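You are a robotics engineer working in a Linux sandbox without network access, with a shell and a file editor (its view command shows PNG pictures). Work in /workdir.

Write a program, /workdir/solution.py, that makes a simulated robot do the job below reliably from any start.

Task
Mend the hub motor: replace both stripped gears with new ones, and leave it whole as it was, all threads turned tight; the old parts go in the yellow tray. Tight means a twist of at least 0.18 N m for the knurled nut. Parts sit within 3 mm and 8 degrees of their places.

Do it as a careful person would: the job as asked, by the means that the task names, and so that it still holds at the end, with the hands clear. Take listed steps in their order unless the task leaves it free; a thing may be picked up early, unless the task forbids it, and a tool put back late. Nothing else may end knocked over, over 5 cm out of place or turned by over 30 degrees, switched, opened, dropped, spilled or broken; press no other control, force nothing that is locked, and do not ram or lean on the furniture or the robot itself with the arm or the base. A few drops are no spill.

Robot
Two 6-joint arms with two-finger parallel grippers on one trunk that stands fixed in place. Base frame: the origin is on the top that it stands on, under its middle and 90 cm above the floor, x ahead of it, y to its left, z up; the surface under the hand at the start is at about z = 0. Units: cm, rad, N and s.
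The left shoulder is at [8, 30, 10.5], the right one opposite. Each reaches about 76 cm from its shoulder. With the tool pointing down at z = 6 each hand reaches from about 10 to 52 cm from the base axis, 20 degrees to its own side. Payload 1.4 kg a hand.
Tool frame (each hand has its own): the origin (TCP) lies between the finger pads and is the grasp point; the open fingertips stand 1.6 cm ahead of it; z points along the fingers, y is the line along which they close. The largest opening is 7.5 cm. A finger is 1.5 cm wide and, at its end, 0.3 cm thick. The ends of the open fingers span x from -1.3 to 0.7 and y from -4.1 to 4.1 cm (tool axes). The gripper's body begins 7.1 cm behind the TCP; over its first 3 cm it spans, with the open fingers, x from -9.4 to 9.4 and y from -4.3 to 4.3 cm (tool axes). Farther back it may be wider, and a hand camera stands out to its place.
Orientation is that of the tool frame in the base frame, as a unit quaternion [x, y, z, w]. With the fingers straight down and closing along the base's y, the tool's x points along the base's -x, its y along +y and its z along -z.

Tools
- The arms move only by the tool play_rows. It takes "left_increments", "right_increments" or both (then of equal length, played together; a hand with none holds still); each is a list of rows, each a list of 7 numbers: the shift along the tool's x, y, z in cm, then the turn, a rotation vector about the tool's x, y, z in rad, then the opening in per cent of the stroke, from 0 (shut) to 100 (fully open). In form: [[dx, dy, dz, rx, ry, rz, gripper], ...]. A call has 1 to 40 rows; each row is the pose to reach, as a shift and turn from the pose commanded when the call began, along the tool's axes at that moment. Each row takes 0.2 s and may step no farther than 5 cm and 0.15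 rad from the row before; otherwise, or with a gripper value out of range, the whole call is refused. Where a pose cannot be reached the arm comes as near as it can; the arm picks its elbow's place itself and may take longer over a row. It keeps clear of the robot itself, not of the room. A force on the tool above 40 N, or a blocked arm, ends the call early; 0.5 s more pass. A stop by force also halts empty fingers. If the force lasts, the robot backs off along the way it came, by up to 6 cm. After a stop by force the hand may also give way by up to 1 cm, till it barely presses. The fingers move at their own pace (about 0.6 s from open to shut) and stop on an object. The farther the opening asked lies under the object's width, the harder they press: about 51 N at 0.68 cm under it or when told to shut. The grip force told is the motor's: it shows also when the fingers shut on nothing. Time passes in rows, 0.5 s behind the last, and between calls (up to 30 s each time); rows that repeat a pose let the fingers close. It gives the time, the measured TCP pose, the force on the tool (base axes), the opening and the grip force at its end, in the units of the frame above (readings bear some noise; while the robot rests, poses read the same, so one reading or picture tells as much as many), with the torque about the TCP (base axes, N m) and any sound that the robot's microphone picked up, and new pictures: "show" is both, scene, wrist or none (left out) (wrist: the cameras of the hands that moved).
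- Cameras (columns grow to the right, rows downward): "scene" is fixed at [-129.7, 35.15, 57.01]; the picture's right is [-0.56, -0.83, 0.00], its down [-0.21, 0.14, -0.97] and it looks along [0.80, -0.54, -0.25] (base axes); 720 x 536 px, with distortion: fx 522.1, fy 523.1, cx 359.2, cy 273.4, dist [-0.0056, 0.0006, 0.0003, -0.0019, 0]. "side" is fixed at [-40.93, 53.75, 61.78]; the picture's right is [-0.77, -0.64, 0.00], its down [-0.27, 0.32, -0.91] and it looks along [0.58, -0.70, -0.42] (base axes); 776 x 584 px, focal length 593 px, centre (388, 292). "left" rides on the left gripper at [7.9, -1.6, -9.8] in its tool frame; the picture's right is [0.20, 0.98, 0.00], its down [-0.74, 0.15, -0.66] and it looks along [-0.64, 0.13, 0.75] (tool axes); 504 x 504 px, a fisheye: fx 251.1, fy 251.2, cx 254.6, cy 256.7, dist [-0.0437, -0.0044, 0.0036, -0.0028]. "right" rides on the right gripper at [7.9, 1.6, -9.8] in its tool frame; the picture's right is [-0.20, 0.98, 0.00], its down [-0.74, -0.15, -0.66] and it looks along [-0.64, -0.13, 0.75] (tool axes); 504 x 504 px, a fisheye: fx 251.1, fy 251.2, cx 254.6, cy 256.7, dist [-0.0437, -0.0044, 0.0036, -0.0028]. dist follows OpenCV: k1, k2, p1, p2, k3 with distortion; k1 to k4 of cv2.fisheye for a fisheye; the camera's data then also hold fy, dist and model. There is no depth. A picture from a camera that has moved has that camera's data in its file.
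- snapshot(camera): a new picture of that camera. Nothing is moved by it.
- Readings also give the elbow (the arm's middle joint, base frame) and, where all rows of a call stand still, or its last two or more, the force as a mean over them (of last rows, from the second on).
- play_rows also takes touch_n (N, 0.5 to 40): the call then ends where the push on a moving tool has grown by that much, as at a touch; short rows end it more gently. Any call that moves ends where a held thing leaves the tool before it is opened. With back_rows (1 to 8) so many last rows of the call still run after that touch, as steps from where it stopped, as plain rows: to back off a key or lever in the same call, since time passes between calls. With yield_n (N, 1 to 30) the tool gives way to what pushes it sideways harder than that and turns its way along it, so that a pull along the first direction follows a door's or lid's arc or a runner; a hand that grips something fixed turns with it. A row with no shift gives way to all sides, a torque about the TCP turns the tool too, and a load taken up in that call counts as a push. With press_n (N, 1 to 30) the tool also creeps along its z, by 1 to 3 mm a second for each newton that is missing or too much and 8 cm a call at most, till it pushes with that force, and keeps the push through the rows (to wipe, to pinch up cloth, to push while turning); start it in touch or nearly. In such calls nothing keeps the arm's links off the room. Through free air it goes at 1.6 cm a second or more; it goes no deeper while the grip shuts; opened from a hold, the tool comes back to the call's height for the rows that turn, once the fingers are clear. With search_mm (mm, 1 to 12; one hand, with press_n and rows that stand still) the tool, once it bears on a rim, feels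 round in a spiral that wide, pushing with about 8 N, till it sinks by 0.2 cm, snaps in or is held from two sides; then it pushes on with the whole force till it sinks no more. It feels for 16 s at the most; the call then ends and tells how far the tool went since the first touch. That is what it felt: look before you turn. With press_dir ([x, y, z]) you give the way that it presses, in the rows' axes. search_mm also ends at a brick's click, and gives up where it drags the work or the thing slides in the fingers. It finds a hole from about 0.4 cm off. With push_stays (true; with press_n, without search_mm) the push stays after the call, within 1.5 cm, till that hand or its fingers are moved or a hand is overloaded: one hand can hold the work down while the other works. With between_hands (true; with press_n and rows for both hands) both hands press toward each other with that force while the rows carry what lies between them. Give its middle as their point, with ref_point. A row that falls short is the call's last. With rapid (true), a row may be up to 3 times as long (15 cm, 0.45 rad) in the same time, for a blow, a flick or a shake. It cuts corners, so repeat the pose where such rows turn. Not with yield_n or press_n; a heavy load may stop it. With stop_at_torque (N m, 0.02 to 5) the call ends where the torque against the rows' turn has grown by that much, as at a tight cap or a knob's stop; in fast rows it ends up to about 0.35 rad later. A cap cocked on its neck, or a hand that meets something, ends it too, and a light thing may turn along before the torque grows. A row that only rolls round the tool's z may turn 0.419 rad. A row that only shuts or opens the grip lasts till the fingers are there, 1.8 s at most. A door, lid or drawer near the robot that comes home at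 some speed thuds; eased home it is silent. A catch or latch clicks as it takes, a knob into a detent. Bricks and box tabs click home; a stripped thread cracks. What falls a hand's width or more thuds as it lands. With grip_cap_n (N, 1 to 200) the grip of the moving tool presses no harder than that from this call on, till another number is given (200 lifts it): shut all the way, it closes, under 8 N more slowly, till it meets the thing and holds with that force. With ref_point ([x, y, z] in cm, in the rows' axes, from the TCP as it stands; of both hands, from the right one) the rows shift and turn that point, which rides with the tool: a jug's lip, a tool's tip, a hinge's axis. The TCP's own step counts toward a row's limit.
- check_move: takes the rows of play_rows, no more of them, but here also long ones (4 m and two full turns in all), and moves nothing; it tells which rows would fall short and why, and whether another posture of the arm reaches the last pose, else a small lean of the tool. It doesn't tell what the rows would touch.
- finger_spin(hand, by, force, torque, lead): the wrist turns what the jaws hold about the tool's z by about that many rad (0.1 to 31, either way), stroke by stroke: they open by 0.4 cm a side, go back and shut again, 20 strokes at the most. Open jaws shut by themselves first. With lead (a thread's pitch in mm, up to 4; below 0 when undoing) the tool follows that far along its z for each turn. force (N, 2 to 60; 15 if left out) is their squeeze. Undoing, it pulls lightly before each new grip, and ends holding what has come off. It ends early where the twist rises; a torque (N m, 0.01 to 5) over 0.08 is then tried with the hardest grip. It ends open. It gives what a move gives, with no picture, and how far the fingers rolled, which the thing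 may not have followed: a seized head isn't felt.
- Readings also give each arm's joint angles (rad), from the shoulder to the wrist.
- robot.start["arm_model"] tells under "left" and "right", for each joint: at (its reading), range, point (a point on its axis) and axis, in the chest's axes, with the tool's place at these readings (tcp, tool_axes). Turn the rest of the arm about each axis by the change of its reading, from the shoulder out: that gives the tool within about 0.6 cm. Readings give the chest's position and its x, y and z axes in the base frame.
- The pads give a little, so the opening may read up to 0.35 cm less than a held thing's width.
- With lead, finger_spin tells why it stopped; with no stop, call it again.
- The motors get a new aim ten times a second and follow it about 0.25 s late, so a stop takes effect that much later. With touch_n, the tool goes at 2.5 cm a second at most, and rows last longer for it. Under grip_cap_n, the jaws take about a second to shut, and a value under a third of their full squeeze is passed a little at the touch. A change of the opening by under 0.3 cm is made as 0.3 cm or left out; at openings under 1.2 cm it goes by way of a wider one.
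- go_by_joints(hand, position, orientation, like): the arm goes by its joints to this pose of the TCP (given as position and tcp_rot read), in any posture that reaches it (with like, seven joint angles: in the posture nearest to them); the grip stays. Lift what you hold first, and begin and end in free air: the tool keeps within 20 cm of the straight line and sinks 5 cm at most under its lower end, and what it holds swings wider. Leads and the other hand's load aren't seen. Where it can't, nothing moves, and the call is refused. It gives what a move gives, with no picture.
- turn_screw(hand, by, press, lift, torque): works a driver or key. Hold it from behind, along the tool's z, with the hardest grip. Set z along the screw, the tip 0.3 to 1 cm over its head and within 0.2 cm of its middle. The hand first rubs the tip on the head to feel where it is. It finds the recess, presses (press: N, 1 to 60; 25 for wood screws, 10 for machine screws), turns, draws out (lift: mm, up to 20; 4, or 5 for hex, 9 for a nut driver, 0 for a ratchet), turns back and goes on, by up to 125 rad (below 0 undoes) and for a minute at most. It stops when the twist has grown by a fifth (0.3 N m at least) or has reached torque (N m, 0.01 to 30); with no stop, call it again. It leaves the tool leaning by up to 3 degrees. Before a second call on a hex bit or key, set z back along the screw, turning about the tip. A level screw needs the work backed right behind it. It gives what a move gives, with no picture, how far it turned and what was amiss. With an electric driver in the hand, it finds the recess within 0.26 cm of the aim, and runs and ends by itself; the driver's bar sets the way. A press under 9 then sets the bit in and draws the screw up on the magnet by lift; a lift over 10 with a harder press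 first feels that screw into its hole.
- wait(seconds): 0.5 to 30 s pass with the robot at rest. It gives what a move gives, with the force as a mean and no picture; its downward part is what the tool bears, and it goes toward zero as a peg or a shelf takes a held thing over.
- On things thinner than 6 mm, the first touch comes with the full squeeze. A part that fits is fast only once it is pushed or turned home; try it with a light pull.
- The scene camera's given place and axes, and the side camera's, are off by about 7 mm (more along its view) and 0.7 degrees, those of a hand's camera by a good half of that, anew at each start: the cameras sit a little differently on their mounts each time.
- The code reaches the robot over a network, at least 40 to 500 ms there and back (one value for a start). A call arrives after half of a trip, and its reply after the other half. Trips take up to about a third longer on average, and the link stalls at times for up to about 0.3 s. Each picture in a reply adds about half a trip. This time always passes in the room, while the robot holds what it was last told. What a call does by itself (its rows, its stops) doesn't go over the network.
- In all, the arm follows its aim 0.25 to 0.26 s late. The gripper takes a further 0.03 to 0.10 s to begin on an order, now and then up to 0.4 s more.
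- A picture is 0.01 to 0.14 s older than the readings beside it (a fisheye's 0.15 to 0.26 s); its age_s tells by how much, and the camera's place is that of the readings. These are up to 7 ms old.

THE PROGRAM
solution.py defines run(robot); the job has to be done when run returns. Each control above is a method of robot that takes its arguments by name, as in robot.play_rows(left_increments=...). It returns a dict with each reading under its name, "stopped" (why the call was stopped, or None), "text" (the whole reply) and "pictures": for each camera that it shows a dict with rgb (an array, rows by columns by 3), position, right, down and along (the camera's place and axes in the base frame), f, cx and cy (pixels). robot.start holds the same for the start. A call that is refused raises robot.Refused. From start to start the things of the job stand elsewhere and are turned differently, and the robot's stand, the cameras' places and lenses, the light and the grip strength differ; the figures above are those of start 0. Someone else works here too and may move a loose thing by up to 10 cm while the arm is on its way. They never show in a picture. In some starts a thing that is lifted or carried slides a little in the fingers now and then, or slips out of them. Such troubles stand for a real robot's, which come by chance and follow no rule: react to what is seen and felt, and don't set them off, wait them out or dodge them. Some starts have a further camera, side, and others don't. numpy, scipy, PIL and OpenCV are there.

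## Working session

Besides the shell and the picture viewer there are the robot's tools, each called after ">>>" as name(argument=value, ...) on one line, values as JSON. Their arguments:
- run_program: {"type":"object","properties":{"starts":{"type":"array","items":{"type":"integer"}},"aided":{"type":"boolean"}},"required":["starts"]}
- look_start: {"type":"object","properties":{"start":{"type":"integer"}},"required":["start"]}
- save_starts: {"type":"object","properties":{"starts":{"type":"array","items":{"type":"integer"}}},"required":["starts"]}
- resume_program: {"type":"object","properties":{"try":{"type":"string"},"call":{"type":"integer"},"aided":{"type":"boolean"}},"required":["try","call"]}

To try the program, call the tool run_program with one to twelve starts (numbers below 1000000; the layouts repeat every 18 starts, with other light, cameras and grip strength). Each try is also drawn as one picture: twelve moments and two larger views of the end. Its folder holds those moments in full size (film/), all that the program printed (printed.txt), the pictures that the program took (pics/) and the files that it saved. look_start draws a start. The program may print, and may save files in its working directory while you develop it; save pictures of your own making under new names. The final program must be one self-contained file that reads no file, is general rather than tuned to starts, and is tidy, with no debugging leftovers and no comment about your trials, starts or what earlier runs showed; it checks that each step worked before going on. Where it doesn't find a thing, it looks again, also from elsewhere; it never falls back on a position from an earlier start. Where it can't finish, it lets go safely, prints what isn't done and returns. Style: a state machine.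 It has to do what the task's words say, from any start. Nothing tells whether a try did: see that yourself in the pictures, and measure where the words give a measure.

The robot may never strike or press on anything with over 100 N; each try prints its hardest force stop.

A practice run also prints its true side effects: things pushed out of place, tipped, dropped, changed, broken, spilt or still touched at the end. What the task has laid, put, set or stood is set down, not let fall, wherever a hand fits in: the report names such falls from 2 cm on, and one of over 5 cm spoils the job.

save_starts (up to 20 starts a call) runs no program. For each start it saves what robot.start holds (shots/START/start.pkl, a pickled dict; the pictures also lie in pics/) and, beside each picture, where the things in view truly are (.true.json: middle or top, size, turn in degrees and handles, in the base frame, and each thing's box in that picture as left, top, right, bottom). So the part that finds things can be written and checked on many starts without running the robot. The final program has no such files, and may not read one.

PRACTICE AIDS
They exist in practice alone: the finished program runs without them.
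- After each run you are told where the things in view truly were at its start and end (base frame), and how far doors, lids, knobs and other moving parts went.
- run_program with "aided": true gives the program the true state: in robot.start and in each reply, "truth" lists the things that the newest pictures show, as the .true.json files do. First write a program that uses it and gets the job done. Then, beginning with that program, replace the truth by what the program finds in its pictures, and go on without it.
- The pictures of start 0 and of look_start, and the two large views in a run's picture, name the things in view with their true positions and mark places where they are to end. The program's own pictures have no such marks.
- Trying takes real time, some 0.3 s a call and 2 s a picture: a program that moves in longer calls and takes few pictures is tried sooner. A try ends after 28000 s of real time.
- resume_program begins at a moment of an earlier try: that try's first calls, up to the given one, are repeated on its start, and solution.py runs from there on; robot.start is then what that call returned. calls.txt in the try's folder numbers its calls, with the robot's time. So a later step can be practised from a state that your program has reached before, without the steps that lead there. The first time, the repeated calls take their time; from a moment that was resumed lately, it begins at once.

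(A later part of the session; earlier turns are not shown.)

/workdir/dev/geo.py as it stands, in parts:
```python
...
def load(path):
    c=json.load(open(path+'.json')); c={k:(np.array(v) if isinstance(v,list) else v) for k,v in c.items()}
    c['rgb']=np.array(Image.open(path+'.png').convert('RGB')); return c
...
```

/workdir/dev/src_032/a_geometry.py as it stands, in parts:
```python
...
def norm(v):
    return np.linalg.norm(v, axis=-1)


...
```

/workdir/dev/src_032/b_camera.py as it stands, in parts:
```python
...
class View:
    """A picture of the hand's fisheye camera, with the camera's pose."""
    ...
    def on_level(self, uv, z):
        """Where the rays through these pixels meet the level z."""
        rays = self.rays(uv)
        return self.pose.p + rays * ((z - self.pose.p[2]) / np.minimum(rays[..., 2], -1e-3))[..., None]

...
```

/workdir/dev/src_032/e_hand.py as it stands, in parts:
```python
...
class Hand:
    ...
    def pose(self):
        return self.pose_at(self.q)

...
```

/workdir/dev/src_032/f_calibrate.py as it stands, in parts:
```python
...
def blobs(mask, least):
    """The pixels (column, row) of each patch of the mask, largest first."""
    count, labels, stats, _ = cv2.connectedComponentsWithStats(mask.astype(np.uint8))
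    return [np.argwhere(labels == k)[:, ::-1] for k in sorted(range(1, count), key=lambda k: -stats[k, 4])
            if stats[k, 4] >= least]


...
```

```bash
cd /workdir/runs; ls 032_start204 032_start204/film; ls 032_start204/pics | tail -4; tail -32 032_start204/calls.txt | tr '\n' ';'; echo; cd ../dev; for r in /workdir/runs/02[78]_*; do echo -n "$(basename $r) "; grep "turn home" $r/dev.txt | sed -E 's/ +/ /g' | cut -c1-200 | tr '\n' '|'; echo; done; cat /workdir/runs/032_start204/pics/$(ls /workdir/runs/032_start204/pics | grep json | tail -1) | head -c 600
```

```text
032_start204:
calls.txt
film
film.png
pics
printed.txt
solution.py

032_start204/film:
00_0s.png
01_36s.png
02_81s.png
03_116s.png
04_169s.png
05_212s.png
06_300s.png
07_382s.png
08_539s.png
09_746s.png
10_829s.png
11_930s.png
497_left.json
497_left.png
508_left.json
508_left.png
426 868.0 s play_rows;427 868.2 s snapshot;428 871.2 s play_rows;429 874.6 s play_rows;430 875.9 s play_rows;431 879.3 s play_rows;432 880.6 s play_rows;433 880.9 s snapshot;434 883.9 s play_rows;435 887.3 s play_rows;436 888.7 s play_rows;437 892.0 s play_rows;438 893.2 s play_rows;439 893.4 s snapshot;440 896.7 s play_rows;441 900.0 s play_rows;442 901.0 s play_rows;443 902.3 s play_rows;444 905.7 s play_rows;445 907.2 s play_rows;446 907.4 s snapshot;447 909.6 s play_rows;448 911.4 s play_rows;449 913.1 s play_rows;450 915.5 s play_rows;451 916.8 s play_rows;452 918.4 s play_rows;453 919.5 s play_rows;454 920.8 s play_rows;455 924.5 s play_rows;456 924.7 s snapshot;457 929.6 s play_rows;
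027_start1 [465 880s] turn home [0.04 0.01 0.05] [0.23 0.45] 51.9|
027_start10 [452 936s] turn home [ 0.07 0.02 -0.02] [-0.01 -0.03 -0.06 -0.02 0. 0.02 -0.05 -0.02 0.01 -0.02 -0.01 -0.03 0.27] 56.0|[462 954s] turn home [0. 0.05 0.02] [0.5] 56.1|
027_start12 [464 844s] turn home [0.05 0.05 0.01] [ 0.04 0.03 -0.06 0.03 0. 0.04 0.01 0.03 -0.01 -0.02 0.08 0.01 0.07] 52.9|[476 863s] turn home [ 0. 0.04 -0.01] [0.1 0.22 0.45] 52.8|
027_start13 [462 905s] turn home [-0.07 0.08 0.02] [ 0.01 -0.05 -0.03 0.02 -0.03 -0.01 -0.02 -0.03 0.02 -0.02 -0.03 -0.04 -0.01] 57.7|[472 921s] turn home [ 0.04 0.03 -0.02] [0.28] 58.0|
027_start15 [468 929s] turn home [0.03 0.06 0.03] [-0.03 0.01 -0.02 0.02 -0.03 0.02 0.01 0. 0.02 -0.03 -0.02 -0.01 -0.02] 54.2|[478 946s] turn home [0.04 0.01 0.05] [0.28] 54.1|
027_start16 [586 1509s] turn home [0. 0.06 0. ] [ 0.04 0. 0.02 -0.02 0.02 0.01 0.01 0. 0. 0. -0.02 0.01 -0.03] 59.3|[597 1526s] turn home [0.02 0.04 0.06] [0.19 0.34] 59.8|
027_start17 [456 909s] turn home [0.05 0.03 0. ] [ 0. 0. 0.06 -0.02 0. 0.03 -0.01 0.01 0.01 -0.01 0.03 -0.02 0.19] 49.9|[466 926s] turn home [-0.01 0.01 0.08] [0.31] 49.6|
027_start2 [504 940s] turn home [ 0.02 -0.05 0. ] [0.03 0. 0.05 0.06 0.04 0.01 0.06 0.07 0.06 0.05 0.05 0.01 0.04] 55.3|[515 957s] turn home [0. 0.01 0.03] [0.16 0.45] 55.2|
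027_start4 [458 958s] turn home [0.07 0.05 0.03] [-0.04 -0.02 -0.02 -0.03 -0.01 0. 0. 0. -0.05 -0.02 0.01 -0.02 -0.06] 58.7|[469 977s] turn home [0.02 0.06 0.04] [0.17 0.42] 58.9|
027_start5 [467 978s] turn home [0.05 0.03 0.06] [-0.02 -0.03 0.01 0.02 0.02 0. 0.01 0. 0.03 0.01 0.02 0.02 -0.03] 54.2|[478 998s] turn home [0.05 0.06 0.03] [0.19 0.52] 53.9|
027_start7 [455 915s] turn home [0.04 0.02 0.05] [ 0.08 0.02 -0.02 0.01 0.04 -0.02 0.01 0.01 0.04 0.03 0.02 0.01 -0.02] 50.8|[477 953s] turn home [0.04 0.02 0.02] [ 0.02 0.05 -0.01 0.02 -0.03 -0.04 -0.02 0.02 0. 0. 0. 0. 0. ] 51.2|[488 972s] turn home [0.01 0.08 0.04] [0.04 0.4 ] 50.9|
027_start9 
028_start11 [454 888s] turn home [0.02 0.04 0.02] [ 0.03 0.03 0.05 0.01 0. 0.02 0.03 0.01 0. 0.02 0.04 0.01 -0.01] 59.9|[466 908s] turn home [ 0.01 0.04 -0.01] [0.03 0.26 0.29] 60.0|
028_start14 [458 884s] turn home [0.01 0.02 0.03] [0.04 0.03 0.03 0.04 0.06 0.06 0.06 0.02 0.02 0.03 0.04 0.06 0.04] 51.1|[470 904s] turn home [ 0.06 -0.03 0.03] [0.1 0.27 0.41] 51.2|
028_start19 [457 895s] turn home [0.08 0.03 0.04] [-0.04 -0.02 -0.01 -0.01 -0.01 -0.05 -0.02 -0.04 0. -0.04 -0.04 -0.03 0.18] 51.9|[468 914s] turn home [0.05 0.02 0.06] [0.26 0.39] 51.4|
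028_start20 [448 961s] turn home [-0.01 0.04 0.04] [-0.01 0.01 0. 0.07 0.07 0.01 0.04 0.02 0.02 0.04 0.05 0.03 -0.02] 54.9|[460 983s] turn home [0.07 0.02 0.02] [0.1 0.18 0.45] 55.4|
028_start27 [459 888s] turn home [0.02 0.02 0.04] [ 0.02 0.06 0. 0.05 0.04 0.02 0. 0. 0.01 0.04 0.01 -0.01 0.15] 54.4|[469 904s] turn home [0.02 0.06 0.08] [0.29] 55.4|
028_start3 [456 850s] turn home [-0.03 0.02 0. ] [ 0.02 0.04 0.03 0.02 -0.01 0.02 0.02 0.03 0.04 0.04 -0.01 0.03 0.04] 58.2|[467 868s] turn home [ 0.02 -0.01 0.03] [0.25 0.58] 58.5|
028_start34 [447 909s] turn home [0.04 0.05 0.03] [ 0.04 0.05 0.04 0.01 -0.01 0. -0.01 0.02 0.04 0.03 0. -0.01 0.01] 60.2|[469 948s] turn home [0.05 0.02 0.06] [-0.03 0.02 0.02 0.04 0. -0.02 -0.03 0.01 -0.02 0.02 -0.02 0.01 -0.02] 60.4|[480 967s] turn home [0.06 0.08 0.01] [0.01 0.41] 59.7|
028_start38 [620 1154s] turn home [0.01 0.02 0.04] [ 0.04 0.02 0.03 0.05 0.02 0.01 0.03 0.04 0.04 0.04 0.02 -0.02 0.03] 55.0|[632 1173s] turn home [0.02 0.04 0.02] [0.13 0.22 0.43] 55.5|
028_start52 [452 841s] turn home [0.05 0.03 0.05] [ 0.05 0.01 0.07 0.01 0.06 0.05 0.01 -0.01 0.03 0.03 0.01 -0.04 -0.02] 59.6|[463 859s] turn home [-0.01 -0.02 0.02] [0.15 0.45] 60.3|
028_start56 [446 896s] turn home [ 0.02 -0.01 0.02] [0.2 0.3] 55.2|
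028_start6 [464 959s] turn home [0.02 0.04 0.02] [ 0.02 0.07 0.04 0.02 0.04 -0.01 0.01 -0.02 0.12 0.03 0.01 0.23 0.56] 54.1|
028_start8 [464 1002s] turn home [0.05 0.03 0.03] [0. 0.05 0.03 0.02 0. 0.03 0.05 0.02 0.05 0.03 0.15 0.29] 54.9|
{"position": [24.01, 10.82, 25.2], "right": [0.4773, 0.8787, 0.0079], "down": [0.5923, -0.3282, 0.7358], "along": [0.6492, -0.3465, -0.6771], "f": 251.1, "cx": 254.6, "cy": 256.7, "fy": 251.2, "dist": [-0.0437, -0.0044, 0.0036, -0.0028], "model": "fisheye", "age_s": 0.194}
```

View /workdir/runs/032_start204/film.png

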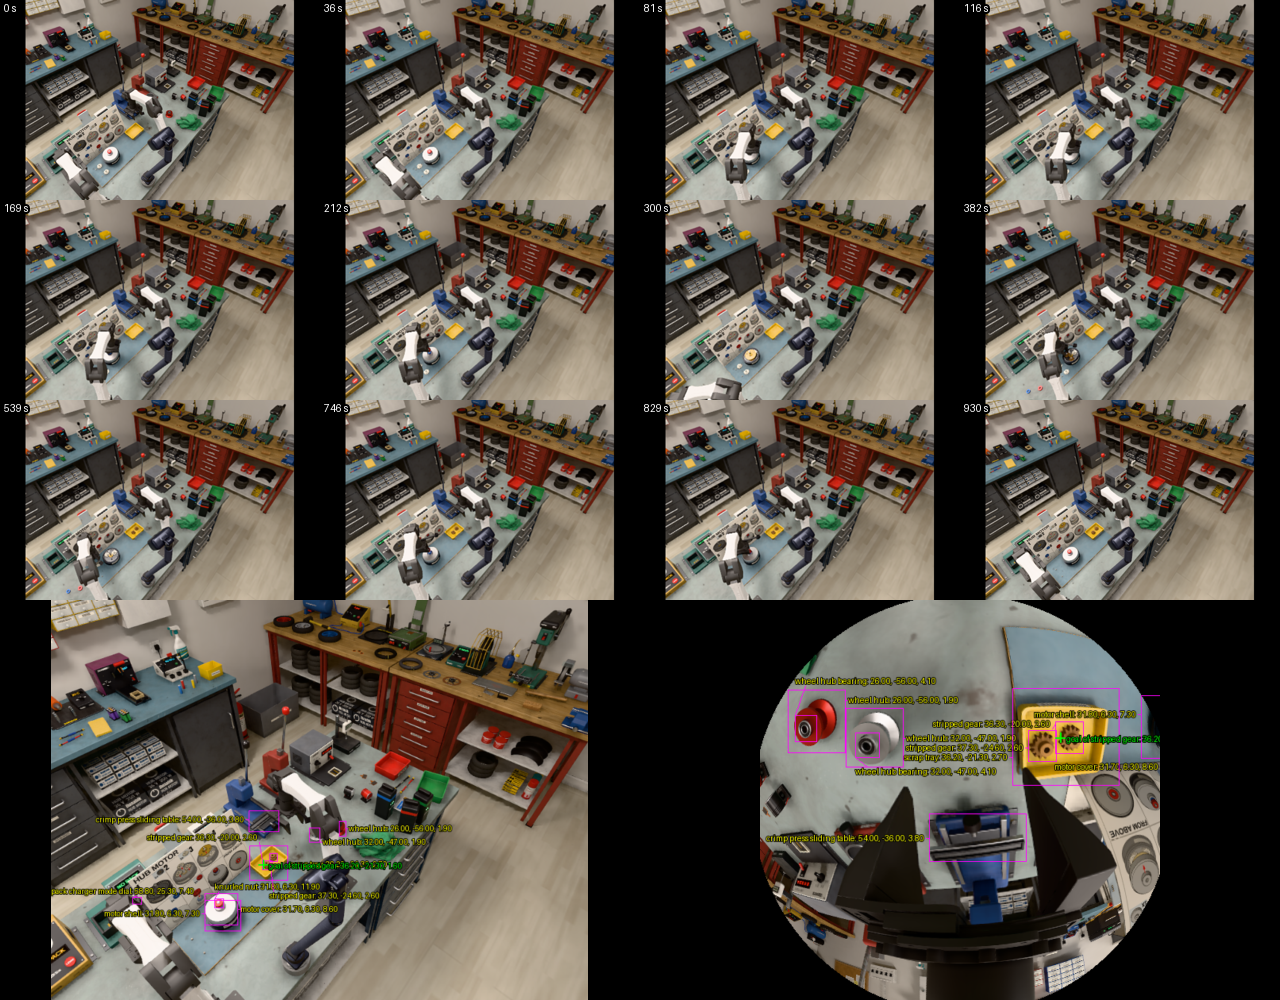

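```bash
cat > /workdir/solution.py <<'E'
import numpy as np
from scipy.spatial.transform import Rotation as Rot
def run(robot):
    r=robot.start
    def tell(tag,r):
        t=r.get('truth') or []; t=t.get('things',[]) if isinstance(t,dict) else t
        R=Rot.from_quat(r['left_tcp_rot']).as_matrix()
        print(tag,'Tz',r['left_ft_torque'][2],'F',r['left_force'],'w',r['left_width'],r['left_grasp_force'],'tool',round(np.degrees(np.arctan2(-R[1,0],-R[0,0])),1),[(x['name'][:5],x.get('yaw'),x['centre'][2]) for x in t if 'nut' in x['name'] or 'shell' in x['name']])
    tell('start',r)
    r=robot.play_rows(left_increments=[[0,0,0,0,0,0,0]]*2,show='wrist'); tell('still',r)
    for k in range(9):
        R=Rot.from_quat(r['left_tcp_rot']).as_matrix()
        v=(R.T@[0,0,-np.radians(7)]).tolist()
        r=robot.play_rows(left_increments=[[0,0,0,*v,0]]*3,ref_point=[0.1,0,0.9],show='wrist'); tell(k,r)
E
```

```text
(no output)
```

>>> resume_program(try="032_start204", call=451, aided=true)

```text
start 204: the program ran to its end; ended at 931 s after 10 calls; force stops 0; side effects: motor nut is still touched; picture: runs/033_start204/film.png
truly, at the start (base frame, cm): planet gear middle [26.5, 15.7, 2.2], turned -17.0 degrees; planet gear middle [33.8, 16.4, 2.2], turned -93.0 degrees; motor cover middle [31.8, 6.3, 8.6], turned -90.0 degrees; seal spacer middle [31.8, 6.3, 10.9], turned -90.0 degrees; knurled nut middle [31.8, 6.3, 11.9], turned -90.0 degrees; yellow tray top [36.2, -21.1, 1.6], turned -90.0 degrees; scrap tray middle [36.2, -21.1, 2.7], turned -90.0 degrees; crimp press sliding table middle [54.0, -36.0, 3.8], slid to 12.0 (shut 0.0, open 12.0); wheel hub bearing middle [32.0, -47.0, 4.1], slid to 0.0 (shut 0.0, open 0.7); programmer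 start button middle [56.0, -18.2, 4.8], slid to -0.0 (shut 0.0, open 0.3); wheel hub middle [32.0, -47.0, 1.9], turned 0.0 degrees; motor shell middle [31.8, 6.3, 7.3], turned -90.0 degrees; programmer speed limit dial middle [59.5, -12.2, 6.6], turned to 0.0 degrees (shut 0.0, open 120.0); crimp press ram middle [66.5, -36.0, 16.7], slid to -0.0 (shut 0.0, open 3.6); pack charger mode dial middle [58.8, 25.3, 7.4], turned to 0.0 degrees (shut 0.0, open 120.0); pack charger start button middle [57.7, 18.3, 6.2], slid to -0.0 (shut 0.0, open 0.3)
truly, at the end (base frame, cm): planet gear middle [34.4, 7.7, 6.4], turned -12.0 degrees; planet gear middle [29.2, 7.8, 6.4], turned -119.0 degrees; motor cover middle [31.7, 6.3, 8.6], turned -94.0 degrees; seal spacer middle [31.8, 6.2, 10.9], turned -92.0 degrees; knurled nut middle [31.8, 6.3, 11.9], turned -71.0 degrees; stripped gear middle [36.3, -20.0, 2.6], turned 24.0 degrees; stripped gear middle [37.3, -24.6, 2.6], turned -81.0 degrees; yellow tray top [36.2, -21.3, 1.6], turned -90.0 degrees; motor shell middle [31.8, 6.3, 7.3], turned -91.0 degrees; motor repair board middle [31.4, -1.9, 1.4], turned -90.0 degrees; motor leaflet middle [48.2, 3.0, 14.9], turned -90.0 degrees; wheel hub bearing middle [32.0, -47.0, 4.1], slid to 0.0 (shut 0.0, open 0.7); wheel hub middle [32.0, -47.0, 1.9], turned 0.0 degrees; scrap tray middle [36.2, -21.3, 2.7], turned -90.0 degrees; crimp press sliding table middle [54.0, -36.0, 3.8], slid to 12.0 (shut 0.0, open 12.0); wheel hub bearing middle [26.0, -56.0, 4.1], slid to 0.0 (shut 0.0, open 0.7)
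truly, parts that move: crimp press sliding table slides from 0 (shut) to 120 (open) mm: 120 at the start, 120 to 120 on the way, 120 at the end; wheel hub bearing slides from 0 (shut) to 7 (open) mm: 0 at the start, 0 to 0 on the way, 0 at the end; programmer start button slides from 0 (shut) to 3 (open) mm: -0 at the start, -0 to -0 on the way, -0 at the end; programmer speed limit dial turns from 0 (shut) to 120 (open) degrees: 0 at the start, 0 to 0 on the way, 0 at the end; crimp press ram slides from 0 (shut) to 36 (open) mm: -0 at the start, -0 to -0 on the way, -0 at the end; pack charger mode dial turns from 0 (shut) to 120 (open) degrees: 0 at the start, 0 to 0 on the way, 0 at the end; pack charger start button slides from 0 (shut) to 3 (open) mm: -0 at the start, -0 to -0 on the way, -0 at the end; load tester load button slides from 0 (shut) to 3 (open) mm: -0 at the start, -0 to -0 on the way, -0 at the end
start Tz 0.0 F [-1.2, 0.3, 0.8] w 2.83 53.6 tool 58.8 [('knurl', -61.0, 11.9), ('motor', -90.0, 7.3)]
still Tz -0.05 F [-0.2, 0.6, 0.3] w 2.83 54.6 tool 58.8 [('knurl', -61.0, 11.9), ('motor', -90.0, 7.3)]
0 Tz 0.31 F [-2.5, 0.2, 0.1] w 2.83 53.0 tool 54.5 [('knurl', -65.0, 11.9), ('motor', -91.0, 7.3)]
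1 Tz 0.41 F [-1.9, -0.8, 1.1] w 2.83 54.1 tool 48.2 [('knurl', -68.0, 11.9), ('motor', -91.0, 7.3)]
2 Tz 0.24 F [-1.7, 0.4, -0.2] w 2.83 53.7 tool 39.8 [('knurl', -68.0, 11.9), ('motor', -91.0, 7.3)]
3 Tz 0.28 F [-1.9, 0.7, -0.2] w 2.78 54.0 tool 33.7 [('knurl', -69.0, 11.9), ('motor', -91.0, 7.3)]
4 Tz 0.55 F [-0.9, -0.7, -0.2] w 2.78 53.9 tool 28.0 [('knurl', -70.0, 11.9), ('motor', -91.0, 7.3)]
5 Tz 0.34 F [-0.9, 0.4, 0.0] w 2.81 54.0 tool 20.3 [('knurl', -71.0, 11.9), ('motor', -91.0, 7.3)]
6 Tz 0.36 F [-0.6, 0.3, -0.2] w 2.78 53.8 tool 13.0 [('knurl', -71.0, 11.9), ('motor', -91.0, 7.3)]
7 Tz 0.48 F [-1.1, 1.0, -0.2] w 2.81 53.7 tool 6.5 [('knurl', -71.0, 11.9), ('motor', -91.0, 7.3)]
8 Tz 0.18 F [-0.4, 0.8, 0.6] w 2.74 54.1 tool -1.8 [('knurl', -71.0, 11.9), ('motor', -91.0, 7.3)]
```

```bash
cp /workdir/dev/final_032.py /workdir/solution.py
```

```text
(no output)
```

```bash
cd /workdir/dev; cat > y4.py <<'E'
from lib import *
import json
for s,what in (202,'nut'),(205,'sp'),(207,'sp'),(208,'sp'),(211,'nut'):
    out=[]
    for f in sorted(glob.glob(f'/workdir/runs/032_start{s}/pics/*_left.png'),key=lambda f:int(f.split('/')[-1].split('_')[0])):
        d=json.load(open(f[:-4]+'.json')); d['rgb']=np.array(Image.open(f).convert('RGB')); v=View(d)
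        r,g,b=np.moveaxis(cv2.GaussianBlur(v.rgb,(0,0),1).astype(float),2,0)
        m=(r>1.9*np.maximum(g,b))&(r>50) if what=='nut' else (b>2.5*r)&(b>1.4*g)&(b>50)
        for p in blobs(m,60)[:5]:
            P=v.on_level(p.mean(0),1.0); a=len(p)*(norm(P-v.pose.p)/v.focal[0])**2
            if 12<P[0]<46 and 22<P[1]<56 and 2.5<a<11 and 15<norm(P-v.pose.p)<24: out.append((int(f.split('/')[-1].split('_')[0]),*P[:2].round(0).astype(int).tolist()))
    print(s,what,out)
E
python y4.py
```

```text
202 nut [(141, 32, 35), (155, 31, 36), (165, 31, 36), (288, 25, 34), (290, 24, 34), (297, 25, 34), (401, 24, 35), (412, 24, 35), (414, 24, 35)]
205 sp [(156, 41, 38), (165, 39, 37), (349, 37, 38), (375, 39, 37), (388, 41, 43), (390, 40, 43), (396, 43, 45)]
207 sp [(163, 30, 45), (177, 28, 47), (186, 28, 47), (314, 33, 50), (322, 33, 50), (343, 31, 53), (345, 31, 53), (352, 31, 53), (382, 32, 52), (384, 31, 51), (390, 34, 53)]
208 sp [(155, 33, 44), (164, 30, 42), (201, 30, 41), (210, 30, 41), (345, 27, 48), (354, 27, 48), (374, 27, 48), (384, 27, 49), (386, 27, 49), (392, 30, 51)]
211 nut [(130, 33, 36), (140, 31, 35), (178, 31, 31), (186, 31, 31), (261, 34, 28), (263, 33, 28), (270, 34, 28), (288, 33, 28), (344, 31, 31), (346, 31, 31), (353, 31, 31), (373, 33, 30), (399, 32, 30), (409, 33, 29), (418, 35, 31)]
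```

```bash
md5sum /workdir/solution.py
```

```text
e1a93e09415a00e3a565f8f37b4ea9a9  /workdir/solution.py
```

>>> run_program(starts=[212,213,214,215,216,217,7304,18551,90210,345678,612345,987654])

```text
start 212: the program ran to its end; ended at 1066 s after 485 calls; force stops 0; side effects: none; picture: runs/034_start212/film.png
truly, at the start (base frame, cm): planet gear middle [22.6, 14.7, 2.2], turned 98.0 degrees; planet gear middle [28.7, 22.3, 2.2], turned -35.0 degrees; motor cover middle [31.8, 6.3, 8.6], turned -90.0 degrees; seal spacer middle [31.8, 6.3, 10.9], turned -90.0 degrees; knurled nut middle [31.8, 6.3, 11.9], turned -90.0 degrees; yellow tray top [36.2, -21.1, 1.6], turned -90.0 degrees; scrap tray middle [36.2, -21.1, 2.7], turned -90.0 degrees; crimp press sliding table middle [54.0, -36.0, 3.8], slid to 12.0 (shut 0.0, open 12.0); wheel hub bearing middle [32.0, -47.0, 4.1], slid to 0.0 (shut 0.0, open 0.7); wheel hub middle [32.0, -47.0, 1.9], turned 0.0 degrees; motor shell middle [31.8, 6.3, 7.3], turned -90.0 degrees; crimp press ram middle [66.5, -36.0, 16.7], slid to -0.0 (shut 0.0, open 3.6); pack charger mode dial middle [58.8, 25.3, 7.4], turned to 0.0 degrees (shut 0.0, open 120.0); wheel hub bearing middle [26.0, -56.0, 4.1], slid to 0.0 (shut 0.0, open 0.7); wheel hub middle [26.0, -56.0, 1.9], turned 0.0 degrees; motor leaflet middle [48.2, 3.0, 14.9], turned -90.0 degrees
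truly, at the end (base frame, cm): planet gear middle [34.4, 7.8, 6.4], turned 166.0 degrees; planet gear middle [29.2, 7.8, 6.4], turned -41.0 degrees; motor cover middle [31.7, 6.3, 8.6], turned -91.0 degrees; seal spacer middle [31.7, 6.3, 10.9], turned -91.0 degrees; knurled nut middle [31.8, 6.3, 11.9], turned -95.0 degrees; stripped gear middle [36.8, -19.5, 2.6], turned 29.0 degrees; stripped gear middle [35.2, -24.9, 2.6], turned -74.0 degrees; yellow tray top [36.2, -21.1, 1.6], turned -90.0 degrees; wheel hub bearing middle [32.0, -47.0, 4.1], slid to 0.0 (shut 0.0, open 0.7); wheel hub middle [32.0, -47.0, 1.9], turned 0.0 degrees; scrap tray middle [36.2, -21.1, 2.7], turned -90.0 degrees; wheel hub bearing middle [26.0, -56.0, 4.1], slid to 0.0 (shut 0.0, open 0.7); crimp press sliding table middle [54.0, -36.0, 3.8], slid to 12.0 (shut 0.0, open 12.0); motor shell middle [31.8, 6.3, 7.3], turned -91.0 degrees; wheel hub middle [26.0, -56.0, 1.9], turned 0.0 degrees; pack charger mode dial middle [58.8, 25.3, 7.4], turned to 0.0 degrees (shut 0.0, open 120.0)
truly, parts that move: crimp press sliding table slides from 0 (shut) to 120 (open) mm: 120 at the start, 120 to 120 on the way, 120 at the end; wheel hub bearing slides from 0 (shut) to 7 (open) mm: 0 at the start, 0 to 0 on the way, 0 at the end; crimp press ram slides from 0 (shut) to 36 (open) mm: -0 at the start, -0 to -0 on the way, -0 at the end; pack charger mode dial turns from 0 (shut) to 120 (open) degrees: 0 at the start, 0 to 0 on the way, 0 at the end; service bench left top drawer slides from 0 (shut) to 368 (open) mm: 0 at the start, 0 to 0 on the way, 0 at the end; load tester load button slides from 0 (shut) to 3 (open) mm: -0 at the start, -0 to -0 on the way, -0 at the end; pack charger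 start button slides from 0 (shut) to 3 (open) mm: -0 at the start, -0 to -0 on the way, -0 at the end; bearing press sliding table slides from 0 (shut) to 120 (open) mm: 120 at the start, 120 to 120 on the way, 120 at the end
The motor is mended.

start 213: the program ran to its end; ended at 981 s after 471 calls; force stops 0; side effects: none; picture: runs/034_start213/film.png
truly, at the start (base frame, cm): planet gear middle [25.9, 21.9, 2.2], turned 174.0 degrees; planet gear middle [33.9, 19.6, 2.2], turned -39.0 degrees; motor cover middle [31.8, 6.3, 8.6], turned -90.0 degrees; seal spacer middle [31.8, 6.3, 10.9], turned -90.0 degrees; knurled nut middle [31.8, 6.3, 11.9], turned -90.0 degrees; yellow tray top [36.2, -21.1, 1.6], turned -90.0 degrees; scrap tray middle [36.2, -21.1, 2.7], turned -90.0 degrees; crimp press sliding table middle [54.0, -36.0, 3.8], slid to 12.0 (shut 0.0, open 12.0); wheel hub bearing middle [32.0, -47.0, 4.1], slid to 0.0 (shut 0.0, open 0.7); programmer start button middle [56.0, -18.2, 4.8], slid to -0.0 (shut 0.0, open 0.3); wheel hub middle [32.0, -47.0, 1.9], turned 0.0 degrees; motor shell middle [31.8, 6.3, 7.3], turned -90.0 degrees; programmer speed limit dial middle [59.5, -12.2, 6.6], turned to 0.0 degrees (shut 0.0, open 120.0); crimp press ram middle [66.5, -36.0, 16.7], slid to -0.0 (shut 0.0, open 3.6); pack charger mode dial middle [58.8, 25.3, 7.4], turned to 0.0 degrees (shut 0.0, open 120.0); pack charger start button middle [57.7, 18.3, 6.2], slid to -0.0 (shut 0.0, open 0.3)
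truly, at the end (base frame, cm): planet gear middle [29.2, 7.9, 6.4], turned 165.0 degrees; planet gear middle [34.4, 7.8, 6.4], turned 37.0 degrees; motor cover middle [31.7, 6.4, 8.6], turned -91.0 degrees; seal spacer middle [31.8, 6.4, 10.9], turned -92.0 degrees; knurled nut middle [31.8, 6.3, 11.9], turned -104.0 degrees; stripped gear middle [36.6, -20.0, 2.6], turned -8.0 degrees; stripped gear middle [36.7, -24.4, 2.6], turned -74.0 degrees; yellow tray top [36.2, -21.1, 1.6], turned -90.0 degrees; wheel hub bearing middle [32.0, -47.0, 4.1], slid to 0.0 (shut 0.0, open 0.7); wheel hub middle [32.0, -47.0, 1.9], turned 0.0 degrees; scrap tray middle [36.2, -21.1, 2.7], turned -90.0 degrees; wheel hub bearing middle [26.0, -56.0, 4.1], slid to 0.0 (shut 0.0, open 0.7); crimp press sliding table middle [54.0, -36.0, 3.8], slid to 12.0 (shut 0.0, open 12.0); wheel hub middle [26.0, -56.0, 1.9], turned 0.0 degrees; motor shell middle [31.8, 6.3, 7.3], turned -91.0 degrees; pack charger mode dial middle [58.8, 25.3, 7.4], turned to 0.0 degrees (shut 0.0, open 120.0)
truly, parts that move: crimp press sliding table slides from 0 (shut) to 120 (open) mm: 120 at the start, 120 to 120 on the way, 120 at the end; wheel hub bearing slides from 0 (shut) to 7 (open) mm: 0 at the start, 0 to 0 on the way, 0 at the end; programmer start button slides from 0 (shut) to 3 (open) mm: -0 at the start, -0 to -0 on the way, -0 at the end; programmer speed limit dial turns from 0 (shut) to 120 (open) degrees: 0 at the start, 0 to 0 on the way, 0 at the end; crimp press ram slides from 0 (shut) to 36 (open) mm: -0 at the start, -0 to -0 on the way, -0 at the end; pack charger mode dial turns from 0 (shut) to 120 (open) degrees: 0 at the start, 0 to 0 on the way, 0 at the end; pack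 charger start button slides from 0 (shut) to 3 (open) mm: -0 at the start, -0 to -0 on the way, -0 at the end; load tester load button slides from 0 (shut) to 3 (open) mm: -0 at the start, -0 to -0 on the way, -0 at the end
The motor is mended.

start 214: the program ran to its end; ended at 1054 s after 472 calls; force stops 0; side effects: none; picture: runs/034_start214/film.png
truly, at the start (base frame, cm): planet gear middle [29.9, 18.5, 2.2], turned 100.0 degrees; planet gear middle [34.8, 15.4, 2.2], turned -77.0 degrees; motor cover middle [31.8, 6.3, 8.6], turned -90.0 degrees; seal spacer middle [31.8, 6.3, 10.9], turned -90.0 degrees; knurled nut middle [31.8, 6.3, 11.9], turned -90.0 degrees; yellow tray top [36.2, -21.1, 1.6], turned -90.0 degrees; scrap tray middle [36.2, -21.1, 2.7], turned -90.0 degrees; crimp press sliding table middle [54.0, -36.0, 3.8], slid to 12.0 (shut 0.0, open 12.0); wheel hub bearing middle [32.0, -47.0, 4.1], slid to 0.0 (shut 0.0, open 0.7); wheel hub middle [32.0, -47.0, 1.9], turned 0.0 degrees; motor shell middle [31.8, 6.3, 7.3], turned -90.0 degrees; programmer speed limit dial middle [59.5, -12.2, 6.6], turned to 0.0 degrees (shut 0.0, open 120.0); crimp press ram middle [66.5, -36.0, 16.7], slid to -0.0 (shut 0.0, open 3.6); pack charger mode dial middle [58.8, 25.3, 7.4], turned to 0.0 degrees (shut 0.0, open 120.0); pack charger start button middle [57.7, 18.3, 6.2], slid to -0.0 (shut 0.0, open 0.3); wheel hub bearing middle [26.0, -56.0, 4.1], slid to 0.0 (shut 0.0, open 0.7)
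truly, at the end (base frame, cm): planet gear middle [34.4, 7.7, 6.4], turned 168.0 degrees; planet gear middle [29.2, 7.9, 6.4], turned -92.0 degrees; motor cover middle [31.7, 6.3, 8.6], turned -89.0 degrees; seal spacer middle [31.7, 6.2, 10.9], turned -91.0 degrees; knurled nut middle [31.8, 6.3, 11.9], turned -109.0 degrees; stripped gear middle [36.6, -19.2, 2.6], turned 30.0 degrees; stripped gear middle [36.8, -23.8, 2.6], turned -77.0 degrees; yellow tray top [36.2, -21.1, 1.6], turned -90.0 degrees; wheel hub bearing middle [32.0, -47.0, 4.1], slid to 0.0 (shut 0.0, open 0.7); wheel hub middle [32.0, -47.0, 1.9], turned 0.0 degrees; scrap tray middle [36.2, -21.1, 2.7], turned -90.0 degrees; wheel hub bearing middle [26.0, -56.0, 4.1], slid to 0.0 (shut 0.0, open 0.7); crimp press sliding table middle [54.0, -36.0, 3.8], slid to 12.0 (shut 0.0, open 12.0); motor shell middle [31.8, 6.3, 7.3], turned -91.0 degrees; wheel hub middle [26.0, -56.0, 1.9], turned 0.0 degrees; pack charger mode dial middle [58.8, 25.3, 7.4], turned to 0.0 degrees (shut 0.0, open 120.0)
truly, parts that move: crimp press sliding table slides from 0 (shut) to 120 (open) mm: 120 at the start, 120 to 120 on the way, 120 at the end; wheel hub bearing slides from 0 (shut) to 7 (open) mm: 0 at the start, 0 to 0 on the way, 0 at the end; programmer speed limit dial turns from 0 (shut) to 120 (open) degrees: 0 at the start, 0 to 0 on the way, 0 at the end; crimp press ram slides from 0 (shut) to 36 (open) mm: -0 at the start, -0 to -0 on the way, -0 at the end; pack charger mode dial turns from 0 (shut) to 120 (open) degrees: 0 at the start, 0 to 0 on the way, 0 at the end; pack charger start button slides from 0 (shut) to 3 (open) mm: -0 at the start, -0 to -0 on the way, -0 at the end; load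 tester load button slides from 0 (shut) to 3 (open) mm: -0 at the start, -0 to -0 on the way, -0 at the end; service bench left top drawer slides from 0 (shut) to 368 (open) mm: 0 at the start, 0 to 0 on the way, 0 at the end
Setback: the new gear is not where it was
The motor is mended.

start 215: the program ran to its end; ended at 921 s after 486 calls; force stops 0; side effects: none; picture: runs/034_start215/film.png
truly, at the start (base frame, cm): planet gear middle [23.7, 22.9, 2.2], turned 32.0 degrees; planet gear middle [33.8, 19.5, 2.2], turned 122.0 degrees; motor cover middle [31.8, 6.3, 8.6], turned -90.0 degrees; seal spacer middle [31.8, 6.3, 10.9], turned -90.0 degrees; knurled nut middle [31.8, 6.3, 11.9], turned -90.0 degrees; yellow tray top [36.2, -21.1, 1.6], turned -90.0 degrees; scrap tray middle [36.2, -21.1, 2.7], turned -90.0 degrees; crimp press sliding table middle [54.0, -36.0, 3.8], slid to 12.0 (shut 0.0, open 12.0); wheel hub bearing middle [32.0, -47.0, 4.1], slid to 0.0 (shut 0.0, open 0.7); programmer start button middle [56.0, -18.2, 4.8], slid to -0.0 (shut 0.0, open 0.3); wheel hub middle [32.0, -47.0, 1.9], turned 0.0 degrees; motor shell middle [31.8, 6.3, 7.3], turned -90.0 degrees; programmer speed limit dial middle [59.5, -12.2, 6.6], turned to 0.0 degrees (shut 0.0, open 120.0); crimp press ram middle [66.5, -36.0, 16.7], slid to -0.0 (shut 0.0, open 3.6); pack charger mode dial middle [58.8, 25.3, 7.4], turned to 0.0 degrees (shut 0.0, open 120.0); pack charger start button middle [57.7, 18.3, 6.2], slid to -0.0 (shut 0.0, open 0.3)
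truly, at the end (base frame, cm): planet gear middle [34.4, 7.7, 6.4], turned -142.0 degrees; motor cover middle [31.7, 6.3, 8.6], turned -92.0 degrees; seal spacer middle [31.7, 6.3, 10.9], turned -92.0 degrees; knurled nut middle [31.8, 6.3, 11.9], turned 106.0 degrees; stripped gear middle [36.6, -19.5, 2.6], turned 26.0 degrees; stripped gear middle [36.9, -24.3, 2.6], turned -78.0 degrees; yellow tray top [36.2, -21.2, 1.6], turned -90.0 degrees; wheel hub bearing middle [32.0, -47.0, 4.1], slid to 0.0 (shut 0.0, open 0.7); wheel hub middle [32.0, -47.0, 1.9], turned 0.0 degrees; scrap tray middle [36.2, -21.2, 2.7], turned -90.0 degrees; wheel hub bearing middle [26.0, -56.0, 4.1], slid to 0.0 (shut 0.0, open 0.7); crimp press sliding table middle [54.0, -36.0, 3.8], slid to 12.0 (shut 0.0, open 12.0); motor shell middle [31.8, 6.3, 7.3], turned -91.0 degrees; wheel hub middle [26.0, -56.0, 1.9], turned 0.0 degrees; pack charger mode dial middle [58.8, 25.3, 7.4], turned to 0.0 degrees (shut 0.0, open 120.0); pack charger start button middle [57.7, 18.3, 6.2], slid to -0.0 (shut 0.0, open 0.3)
truly, parts that move: crimp press sliding table slides from 0 (shut) to 120 (open) mm: 120 at the start, 120 to 120 on the way, 120 at the end; wheel hub bearing slides from 0 (shut) to 7 (open) mm: 0 at the start, 0 to 0 on the way, 0 at the end; programmer start button slides from 0 (shut) to 3 (open) mm: -0 at the start, -0 to -0 on the way, -0 at the end; programmer speed limit dial turns from 0 (shut) to 120 (open) degrees: 0 at the start, 0 to 0 on the way, 0 at the end; crimp press ram slides from 0 (shut) to 36 (open) mm: -0 at the start, -0 to -0 on the way, -0 at the end; pack charger mode dial turns from 0 (shut) to 120 (open) degrees: 0 at the start, 0 to 0 on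 the way, 0 at the end; pack charger start button slides from 0 (shut) to 3 (open) mm: -0 at the start, -0 to -0 on the way, -0 at the end; load tester load button slides from 0 (shut) to 3 (open) mm: -0 at the start, -0 to -0 on the way, -0 at the end
The motor is mended.

start 216: the program ran to its end; ended at 864 s after 466 calls; force stops 0; side effects: none; picture: runs/034_start216/film.png
truly, at the start (base frame, cm): planet gear middle [23.5, 15.0, 2.2], turned -175.0 degrees; planet gear middle [38.1, 15.9, 2.2], turned 86.0 degrees; motor cover middle [31.8, 6.3, 8.6], turned -90.0 degrees; seal spacer middle [31.8, 6.3, 10.9], turned -90.0 degrees; knurled nut middle [31.8, 6.3, 11.9], turned -90.0 degrees; yellow tray top [36.2, -21.1, 1.6], turned -90.0 degrees; scrap tray middle [36.2, -21.1, 2.7], turned -90.0 degrees; crimp press sliding table middle [54.0, -36.0, 3.8], slid to 12.0 (shut 0.0, open 12.0); wheel hub bearing middle [32.0, -47.0, 4.1], slid to 0.0 (shut 0.0, open 0.7); programmer start button middle [56.0, -18.2, 4.8], slid to -0.0 (shut 0.0, open 0.3); wheel hub middle [32.0, -47.0, 1.9], turned 0.0 degrees; motor shell middle [31.8, 6.3, 7.3], turned -90.0 degrees; programmer speed limit dial middle [59.5, -12.2, 6.6], turned to 0.0 degrees (shut 0.0, open 120.0); crimp press ram middle [66.5, -36.0, 16.7], slid to -0.0 (shut 0.0, open 3.6); pack charger mode dial middle [58.8, 25.3, 7.4], turned to 0.0 degrees (shut 0.0, open 120.0); pack charger start button middle [57.7, 18.3, 6.2], slid to -0.0 (shut 0.0, open 0.3)
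truly, at the end (base frame, cm): planet gear middle [29.2, 7.8, 6.4], turned -167.0 degrees; planet gear middle [34.3, 7.8, 6.4], turned -168.0 degrees; motor cover middle [31.7, 6.4, 8.6], turned -91.0 degrees; seal spacer middle [31.7, 6.3, 10.9], turned -90.0 degrees; knurled nut middle [31.8, 6.3, 11.9], turned -65.0 degrees; stripped gear middle [36.8, -19.2, 2.6], turned 29.0 degrees; stripped gear middle [36.8, -24.8, 2.6], turned -71.0 degrees; yellow tray top [36.2, -21.1, 1.6], turned -90.0 degrees; wheel hub bearing middle [32.0, -47.0, 4.1], slid to 0.0 (shut 0.0, open 0.7); wheel hub middle [32.0, -47.0, 1.9], turned 0.0 degrees; scrap tray middle [36.2, -21.1, 2.7], turned -90.0 degrees; wheel hub bearing middle [26.0, -56.0, 4.1], slid to 0.0 (shut 0.0, open 0.7); crimp press sliding table middle [54.0, -36.0, 3.8], slid to 12.0 (shut 0.0, open 12.0); motor shell middle [31.8, 6.3, 7.3], turned -90.0 degrees; wheel hub middle [26.0, -56.0, 1.9], turned 0.0 degrees; pack charger mode dial middle [58.8, 25.3, 7.4], turned to 0.0 degrees (shut 0.0, open 120.0)
truly, parts that move: crimp press sliding table slides from 0 (shut) to 120 (open) mm: 120 at the start, 120 to 120 on the way, 120 at the end; wheel hub bearing slides from 0 (shut) to 7 (open) mm: 0 at the start, 0 to 0 on the way, 0 at the end; programmer start button slides from 0 (shut) to 3 (open) mm: -0 at the start, -0 to -0 on the way, -0 at the end; programmer speed limit dial turns from 0 (shut) to 120 (open) degrees: 0 at the start, 0 to 0 on the way, 0 at the end; crimp press ram slides from 0 (shut) to 36 (open) mm: -0 at the start, -0 to -0 on the way, -0 at the end; pack charger mode dial turns from 0 (shut) to 120 (open) degrees: 0 at the start, 0 to 0 on the way, 0 at the end; pack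 charger start button slides from 0 (shut) to 3 (open) mm: -0 at the start, -0 to -0 on the way, -0 at the end; load tester load button slides from 0 (shut) to 3 (open) mm: -0 at the start, -0 to -0 on the way, -0 at the end
The motor is mended.

start 217: the program ran to its end; ended at 851 s after 467 calls; force stops 0; side effects: none; picture: runs/034_start217/film.png
truly, at the start (base frame, cm): planet gear middle [20.5, 17.4, 2.2], turned -88.0 degrees; planet gear middle [23.3, 26.3, 1.0], turned -117.0 degrees; motor cover middle [31.8, 6.3, 8.6], turned -90.0 degrees; seal spacer middle [31.8, 6.3, 10.9], turned -90.0 degrees; knurled nut middle [31.8, 6.3, 11.9], turned -90.0 degrees; yellow tray top [36.2, -21.1, 1.6], turned -90.0 degrees; scrap tray middle [36.2, -21.1, 2.7], turned -90.0 degrees; crimp press sliding table middle [54.0, -36.0, 3.8], slid to 12.0 (shut 0.0, open 12.0); wheel hub bearing middle [32.0, -47.0, 4.1], slid to 0.0 (shut 0.0, open 0.7); wheel hub middle [32.0, -47.0, 1.9], turned 0.0 degrees; motor shell middle [31.8, 6.3, 7.3], turned -90.0 degrees; programmer speed limit dial middle [59.5, -12.2, 6.6], turned to 0.0 degrees (shut 0.0, open 120.0); crimp press ram middle [66.5, -36.0, 16.7], slid to -0.0 (shut 0.0, open 3.6); pack charger mode dial middle [58.8, 25.3, 7.4], turned to 0.0 degrees (shut 0.0, open 120.0); wheel hub bearing middle [26.0, -56.0, 4.1], slid to 0.0 (shut 0.0, open 0.7); motor leaflet middle [48.2, 3.0, 14.9], turned -90.0 degrees
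truly, at the end (base frame, cm): planet gear middle [34.4, 7.7, 6.4], turned -13.0 degrees; planet gear middle [29.2, 7.9, 6.4], turned 167.0 degrees; motor cover middle [31.9, 6.3, 8.6], turned -85.0 degrees; seal spacer middle [31.8, 6.3, 10.9], turned -91.0 degrees; knurled nut middle [31.8, 6.3, 11.9], turned -107.0 degrees; stripped gear middle [36.7, -19.3, 2.6], turned 28.0 degrees; stripped gear middle [37.2, -24.0, 2.6], turned -85.0 degrees; yellow tray top [36.2, -21.1, 1.6], turned -90.0 degrees; wheel hub bearing middle [32.0, -47.0, 4.1], slid to 0.0 (shut 0.0, open 0.7); wheel hub middle [32.0, -47.0, 1.9], turned 0.0 degrees; scrap tray middle [36.2, -21.1, 2.7], turned -90.0 degrees; crimp press sliding table middle [54.0, -36.0, 3.8], slid to 12.0 (shut 0.0, open 12.0); wheel hub bearing middle [26.0, -56.0, 4.1], slid to 0.0 (shut 0.0, open 0.7); motor shell middle [31.8, 6.3, 7.3], turned -91.0 degrees; wheel hub middle [26.0, -56.0, 1.9], turned 0.0 degrees; pack charger mode dial middle [58.8, 25.3, 7.4], turned to 0.0 degrees (shut 0.0, open 120.0)
truly, parts that move: crimp press sliding table slides from 0 (shut) to 120 (open) mm: 120 at the start, 120 to 120 on the way, 120 at the end; wheel hub bearing slides from 0 (shut) to 7 (open) mm: 0 at the start, 0 to 0 on the way, 0 at the end; programmer speed limit dial turns from 0 (shut) to 120 (open) degrees: 0 at the start, 0 to 0 on the way, 0 at the end; crimp press ram slides from 0 (shut) to 36 (open) mm: -0 at the start, -0 to -0 on the way, -0 at the end; pack charger mode dial turns from 0 (shut) to 120 (open) degrees: 0 at the start, 0 to 0 on the way, 0 at the end; load tester load button slides from 0 (shut) to 3 (open) mm: -0 at the start, -0 to -0 on the way, -0 at the end; service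 bench left top drawer slides from 0 (shut) to 368 (open) mm: 0 at the start, 0 to 0 on the way, 0 at the end; pack charger start button slides from 0 (shut) to 3 (open) mm: -0 at the start, -0 to -0 on the way, -0 at the end
The motor is mended.

start 7304: the program ran to its end; ended at 822 s after 456 calls; force stops 0; side effects: none; picture: runs/034_start7304/film.png
truly, at the start (base frame, cm): planet gear middle [22.6, 14.7, 2.2], turned 98.0 degrees; planet gear middle [28.7, 22.3, 2.2], turned -35.0 degrees; motor cover middle [31.8, 6.3, 8.6], turned -90.0 degrees; seal spacer middle [31.8, 6.3, 10.9], turned -90.0 degrees; knurled nut middle [31.8, 6.3, 11.9], turned -90.0 degrees; yellow tray top [36.2, -21.1, 1.6], turned -90.0 degrees; scrap tray middle [36.2, -21.1, 2.7], turned -90.0 degrees; crimp press sliding table middle [54.0, -36.0, 3.8], slid to 12.0 (shut 0.0, open 12.0); wheel hub bearing middle [32.0, -47.0, 4.1], slid to 0.0 (shut 0.0, open 0.7); wheel hub middle [32.0, -47.0, 1.9], turned 0.0 degrees; motor shell middle [31.8, 6.3, 7.3], turned -90.0 degrees; crimp press ram middle [66.5, -36.0, 16.7], slid to -0.0 (shut 0.0, open 3.6); pack charger mode dial middle [58.8, 25.3, 7.4], turned to 0.0 degrees (shut 0.0, open 120.0); wheel hub bearing middle [26.0, -56.0, 4.1], slid to 0.0 (shut 0.0, open 0.7); wheel hub middle [26.0, -56.0, 1.9], turned 0.0 degrees; motor leaflet middle [48.2, 3.0, 14.9], turned -90.0 degrees
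truly, at the end (base frame, cm): planet gear middle [34.4, 7.8, 6.4], turned 166.0 degrees; motor cover middle [31.7, 6.3, 8.6], turned -91.0 degrees; seal spacer middle [31.8, 6.3, 10.9], turned -91.0 degrees; knurled nut middle [31.8, 6.3, 11.9], turned -90.0 degrees; stripped gear middle [36.1, -19.8, 2.6], turned 24.0 degrees; stripped gear middle [36.7, -24.3, 2.6], turned -76.0 degrees; yellow tray top [36.1, -21.1, 1.6], turned -90.0 degrees; wheel hub bearing middle [32.0, -47.0, 4.1], slid to 0.0 (shut 0.0, open 0.7); wheel hub middle [32.0, -47.0, 1.9], turned 0.0 degrees; scrap tray middle [36.1, -21.1, 2.7], turned -90.0 degrees; wheel hub bearing middle [26.0, -56.0, 4.1], slid to 0.0 (shut 0.0, open 0.7); crimp press sliding table middle [54.0, -36.0, 3.8], slid to 12.0 (shut 0.0, open 12.0); wheel hub middle [26.0, -56.0, 1.9], turned 0.0 degrees; motor shell middle [31.8, 6.3, 7.3], turned -91.0 degrees; pack charger mode dial middle [58.8, 25.3, 7.4], turned to 0.0 degrees (shut 0.0, open 120.0); motor leaflet middle [48.2, 3.0, 14.9], turned -90.0 degrees
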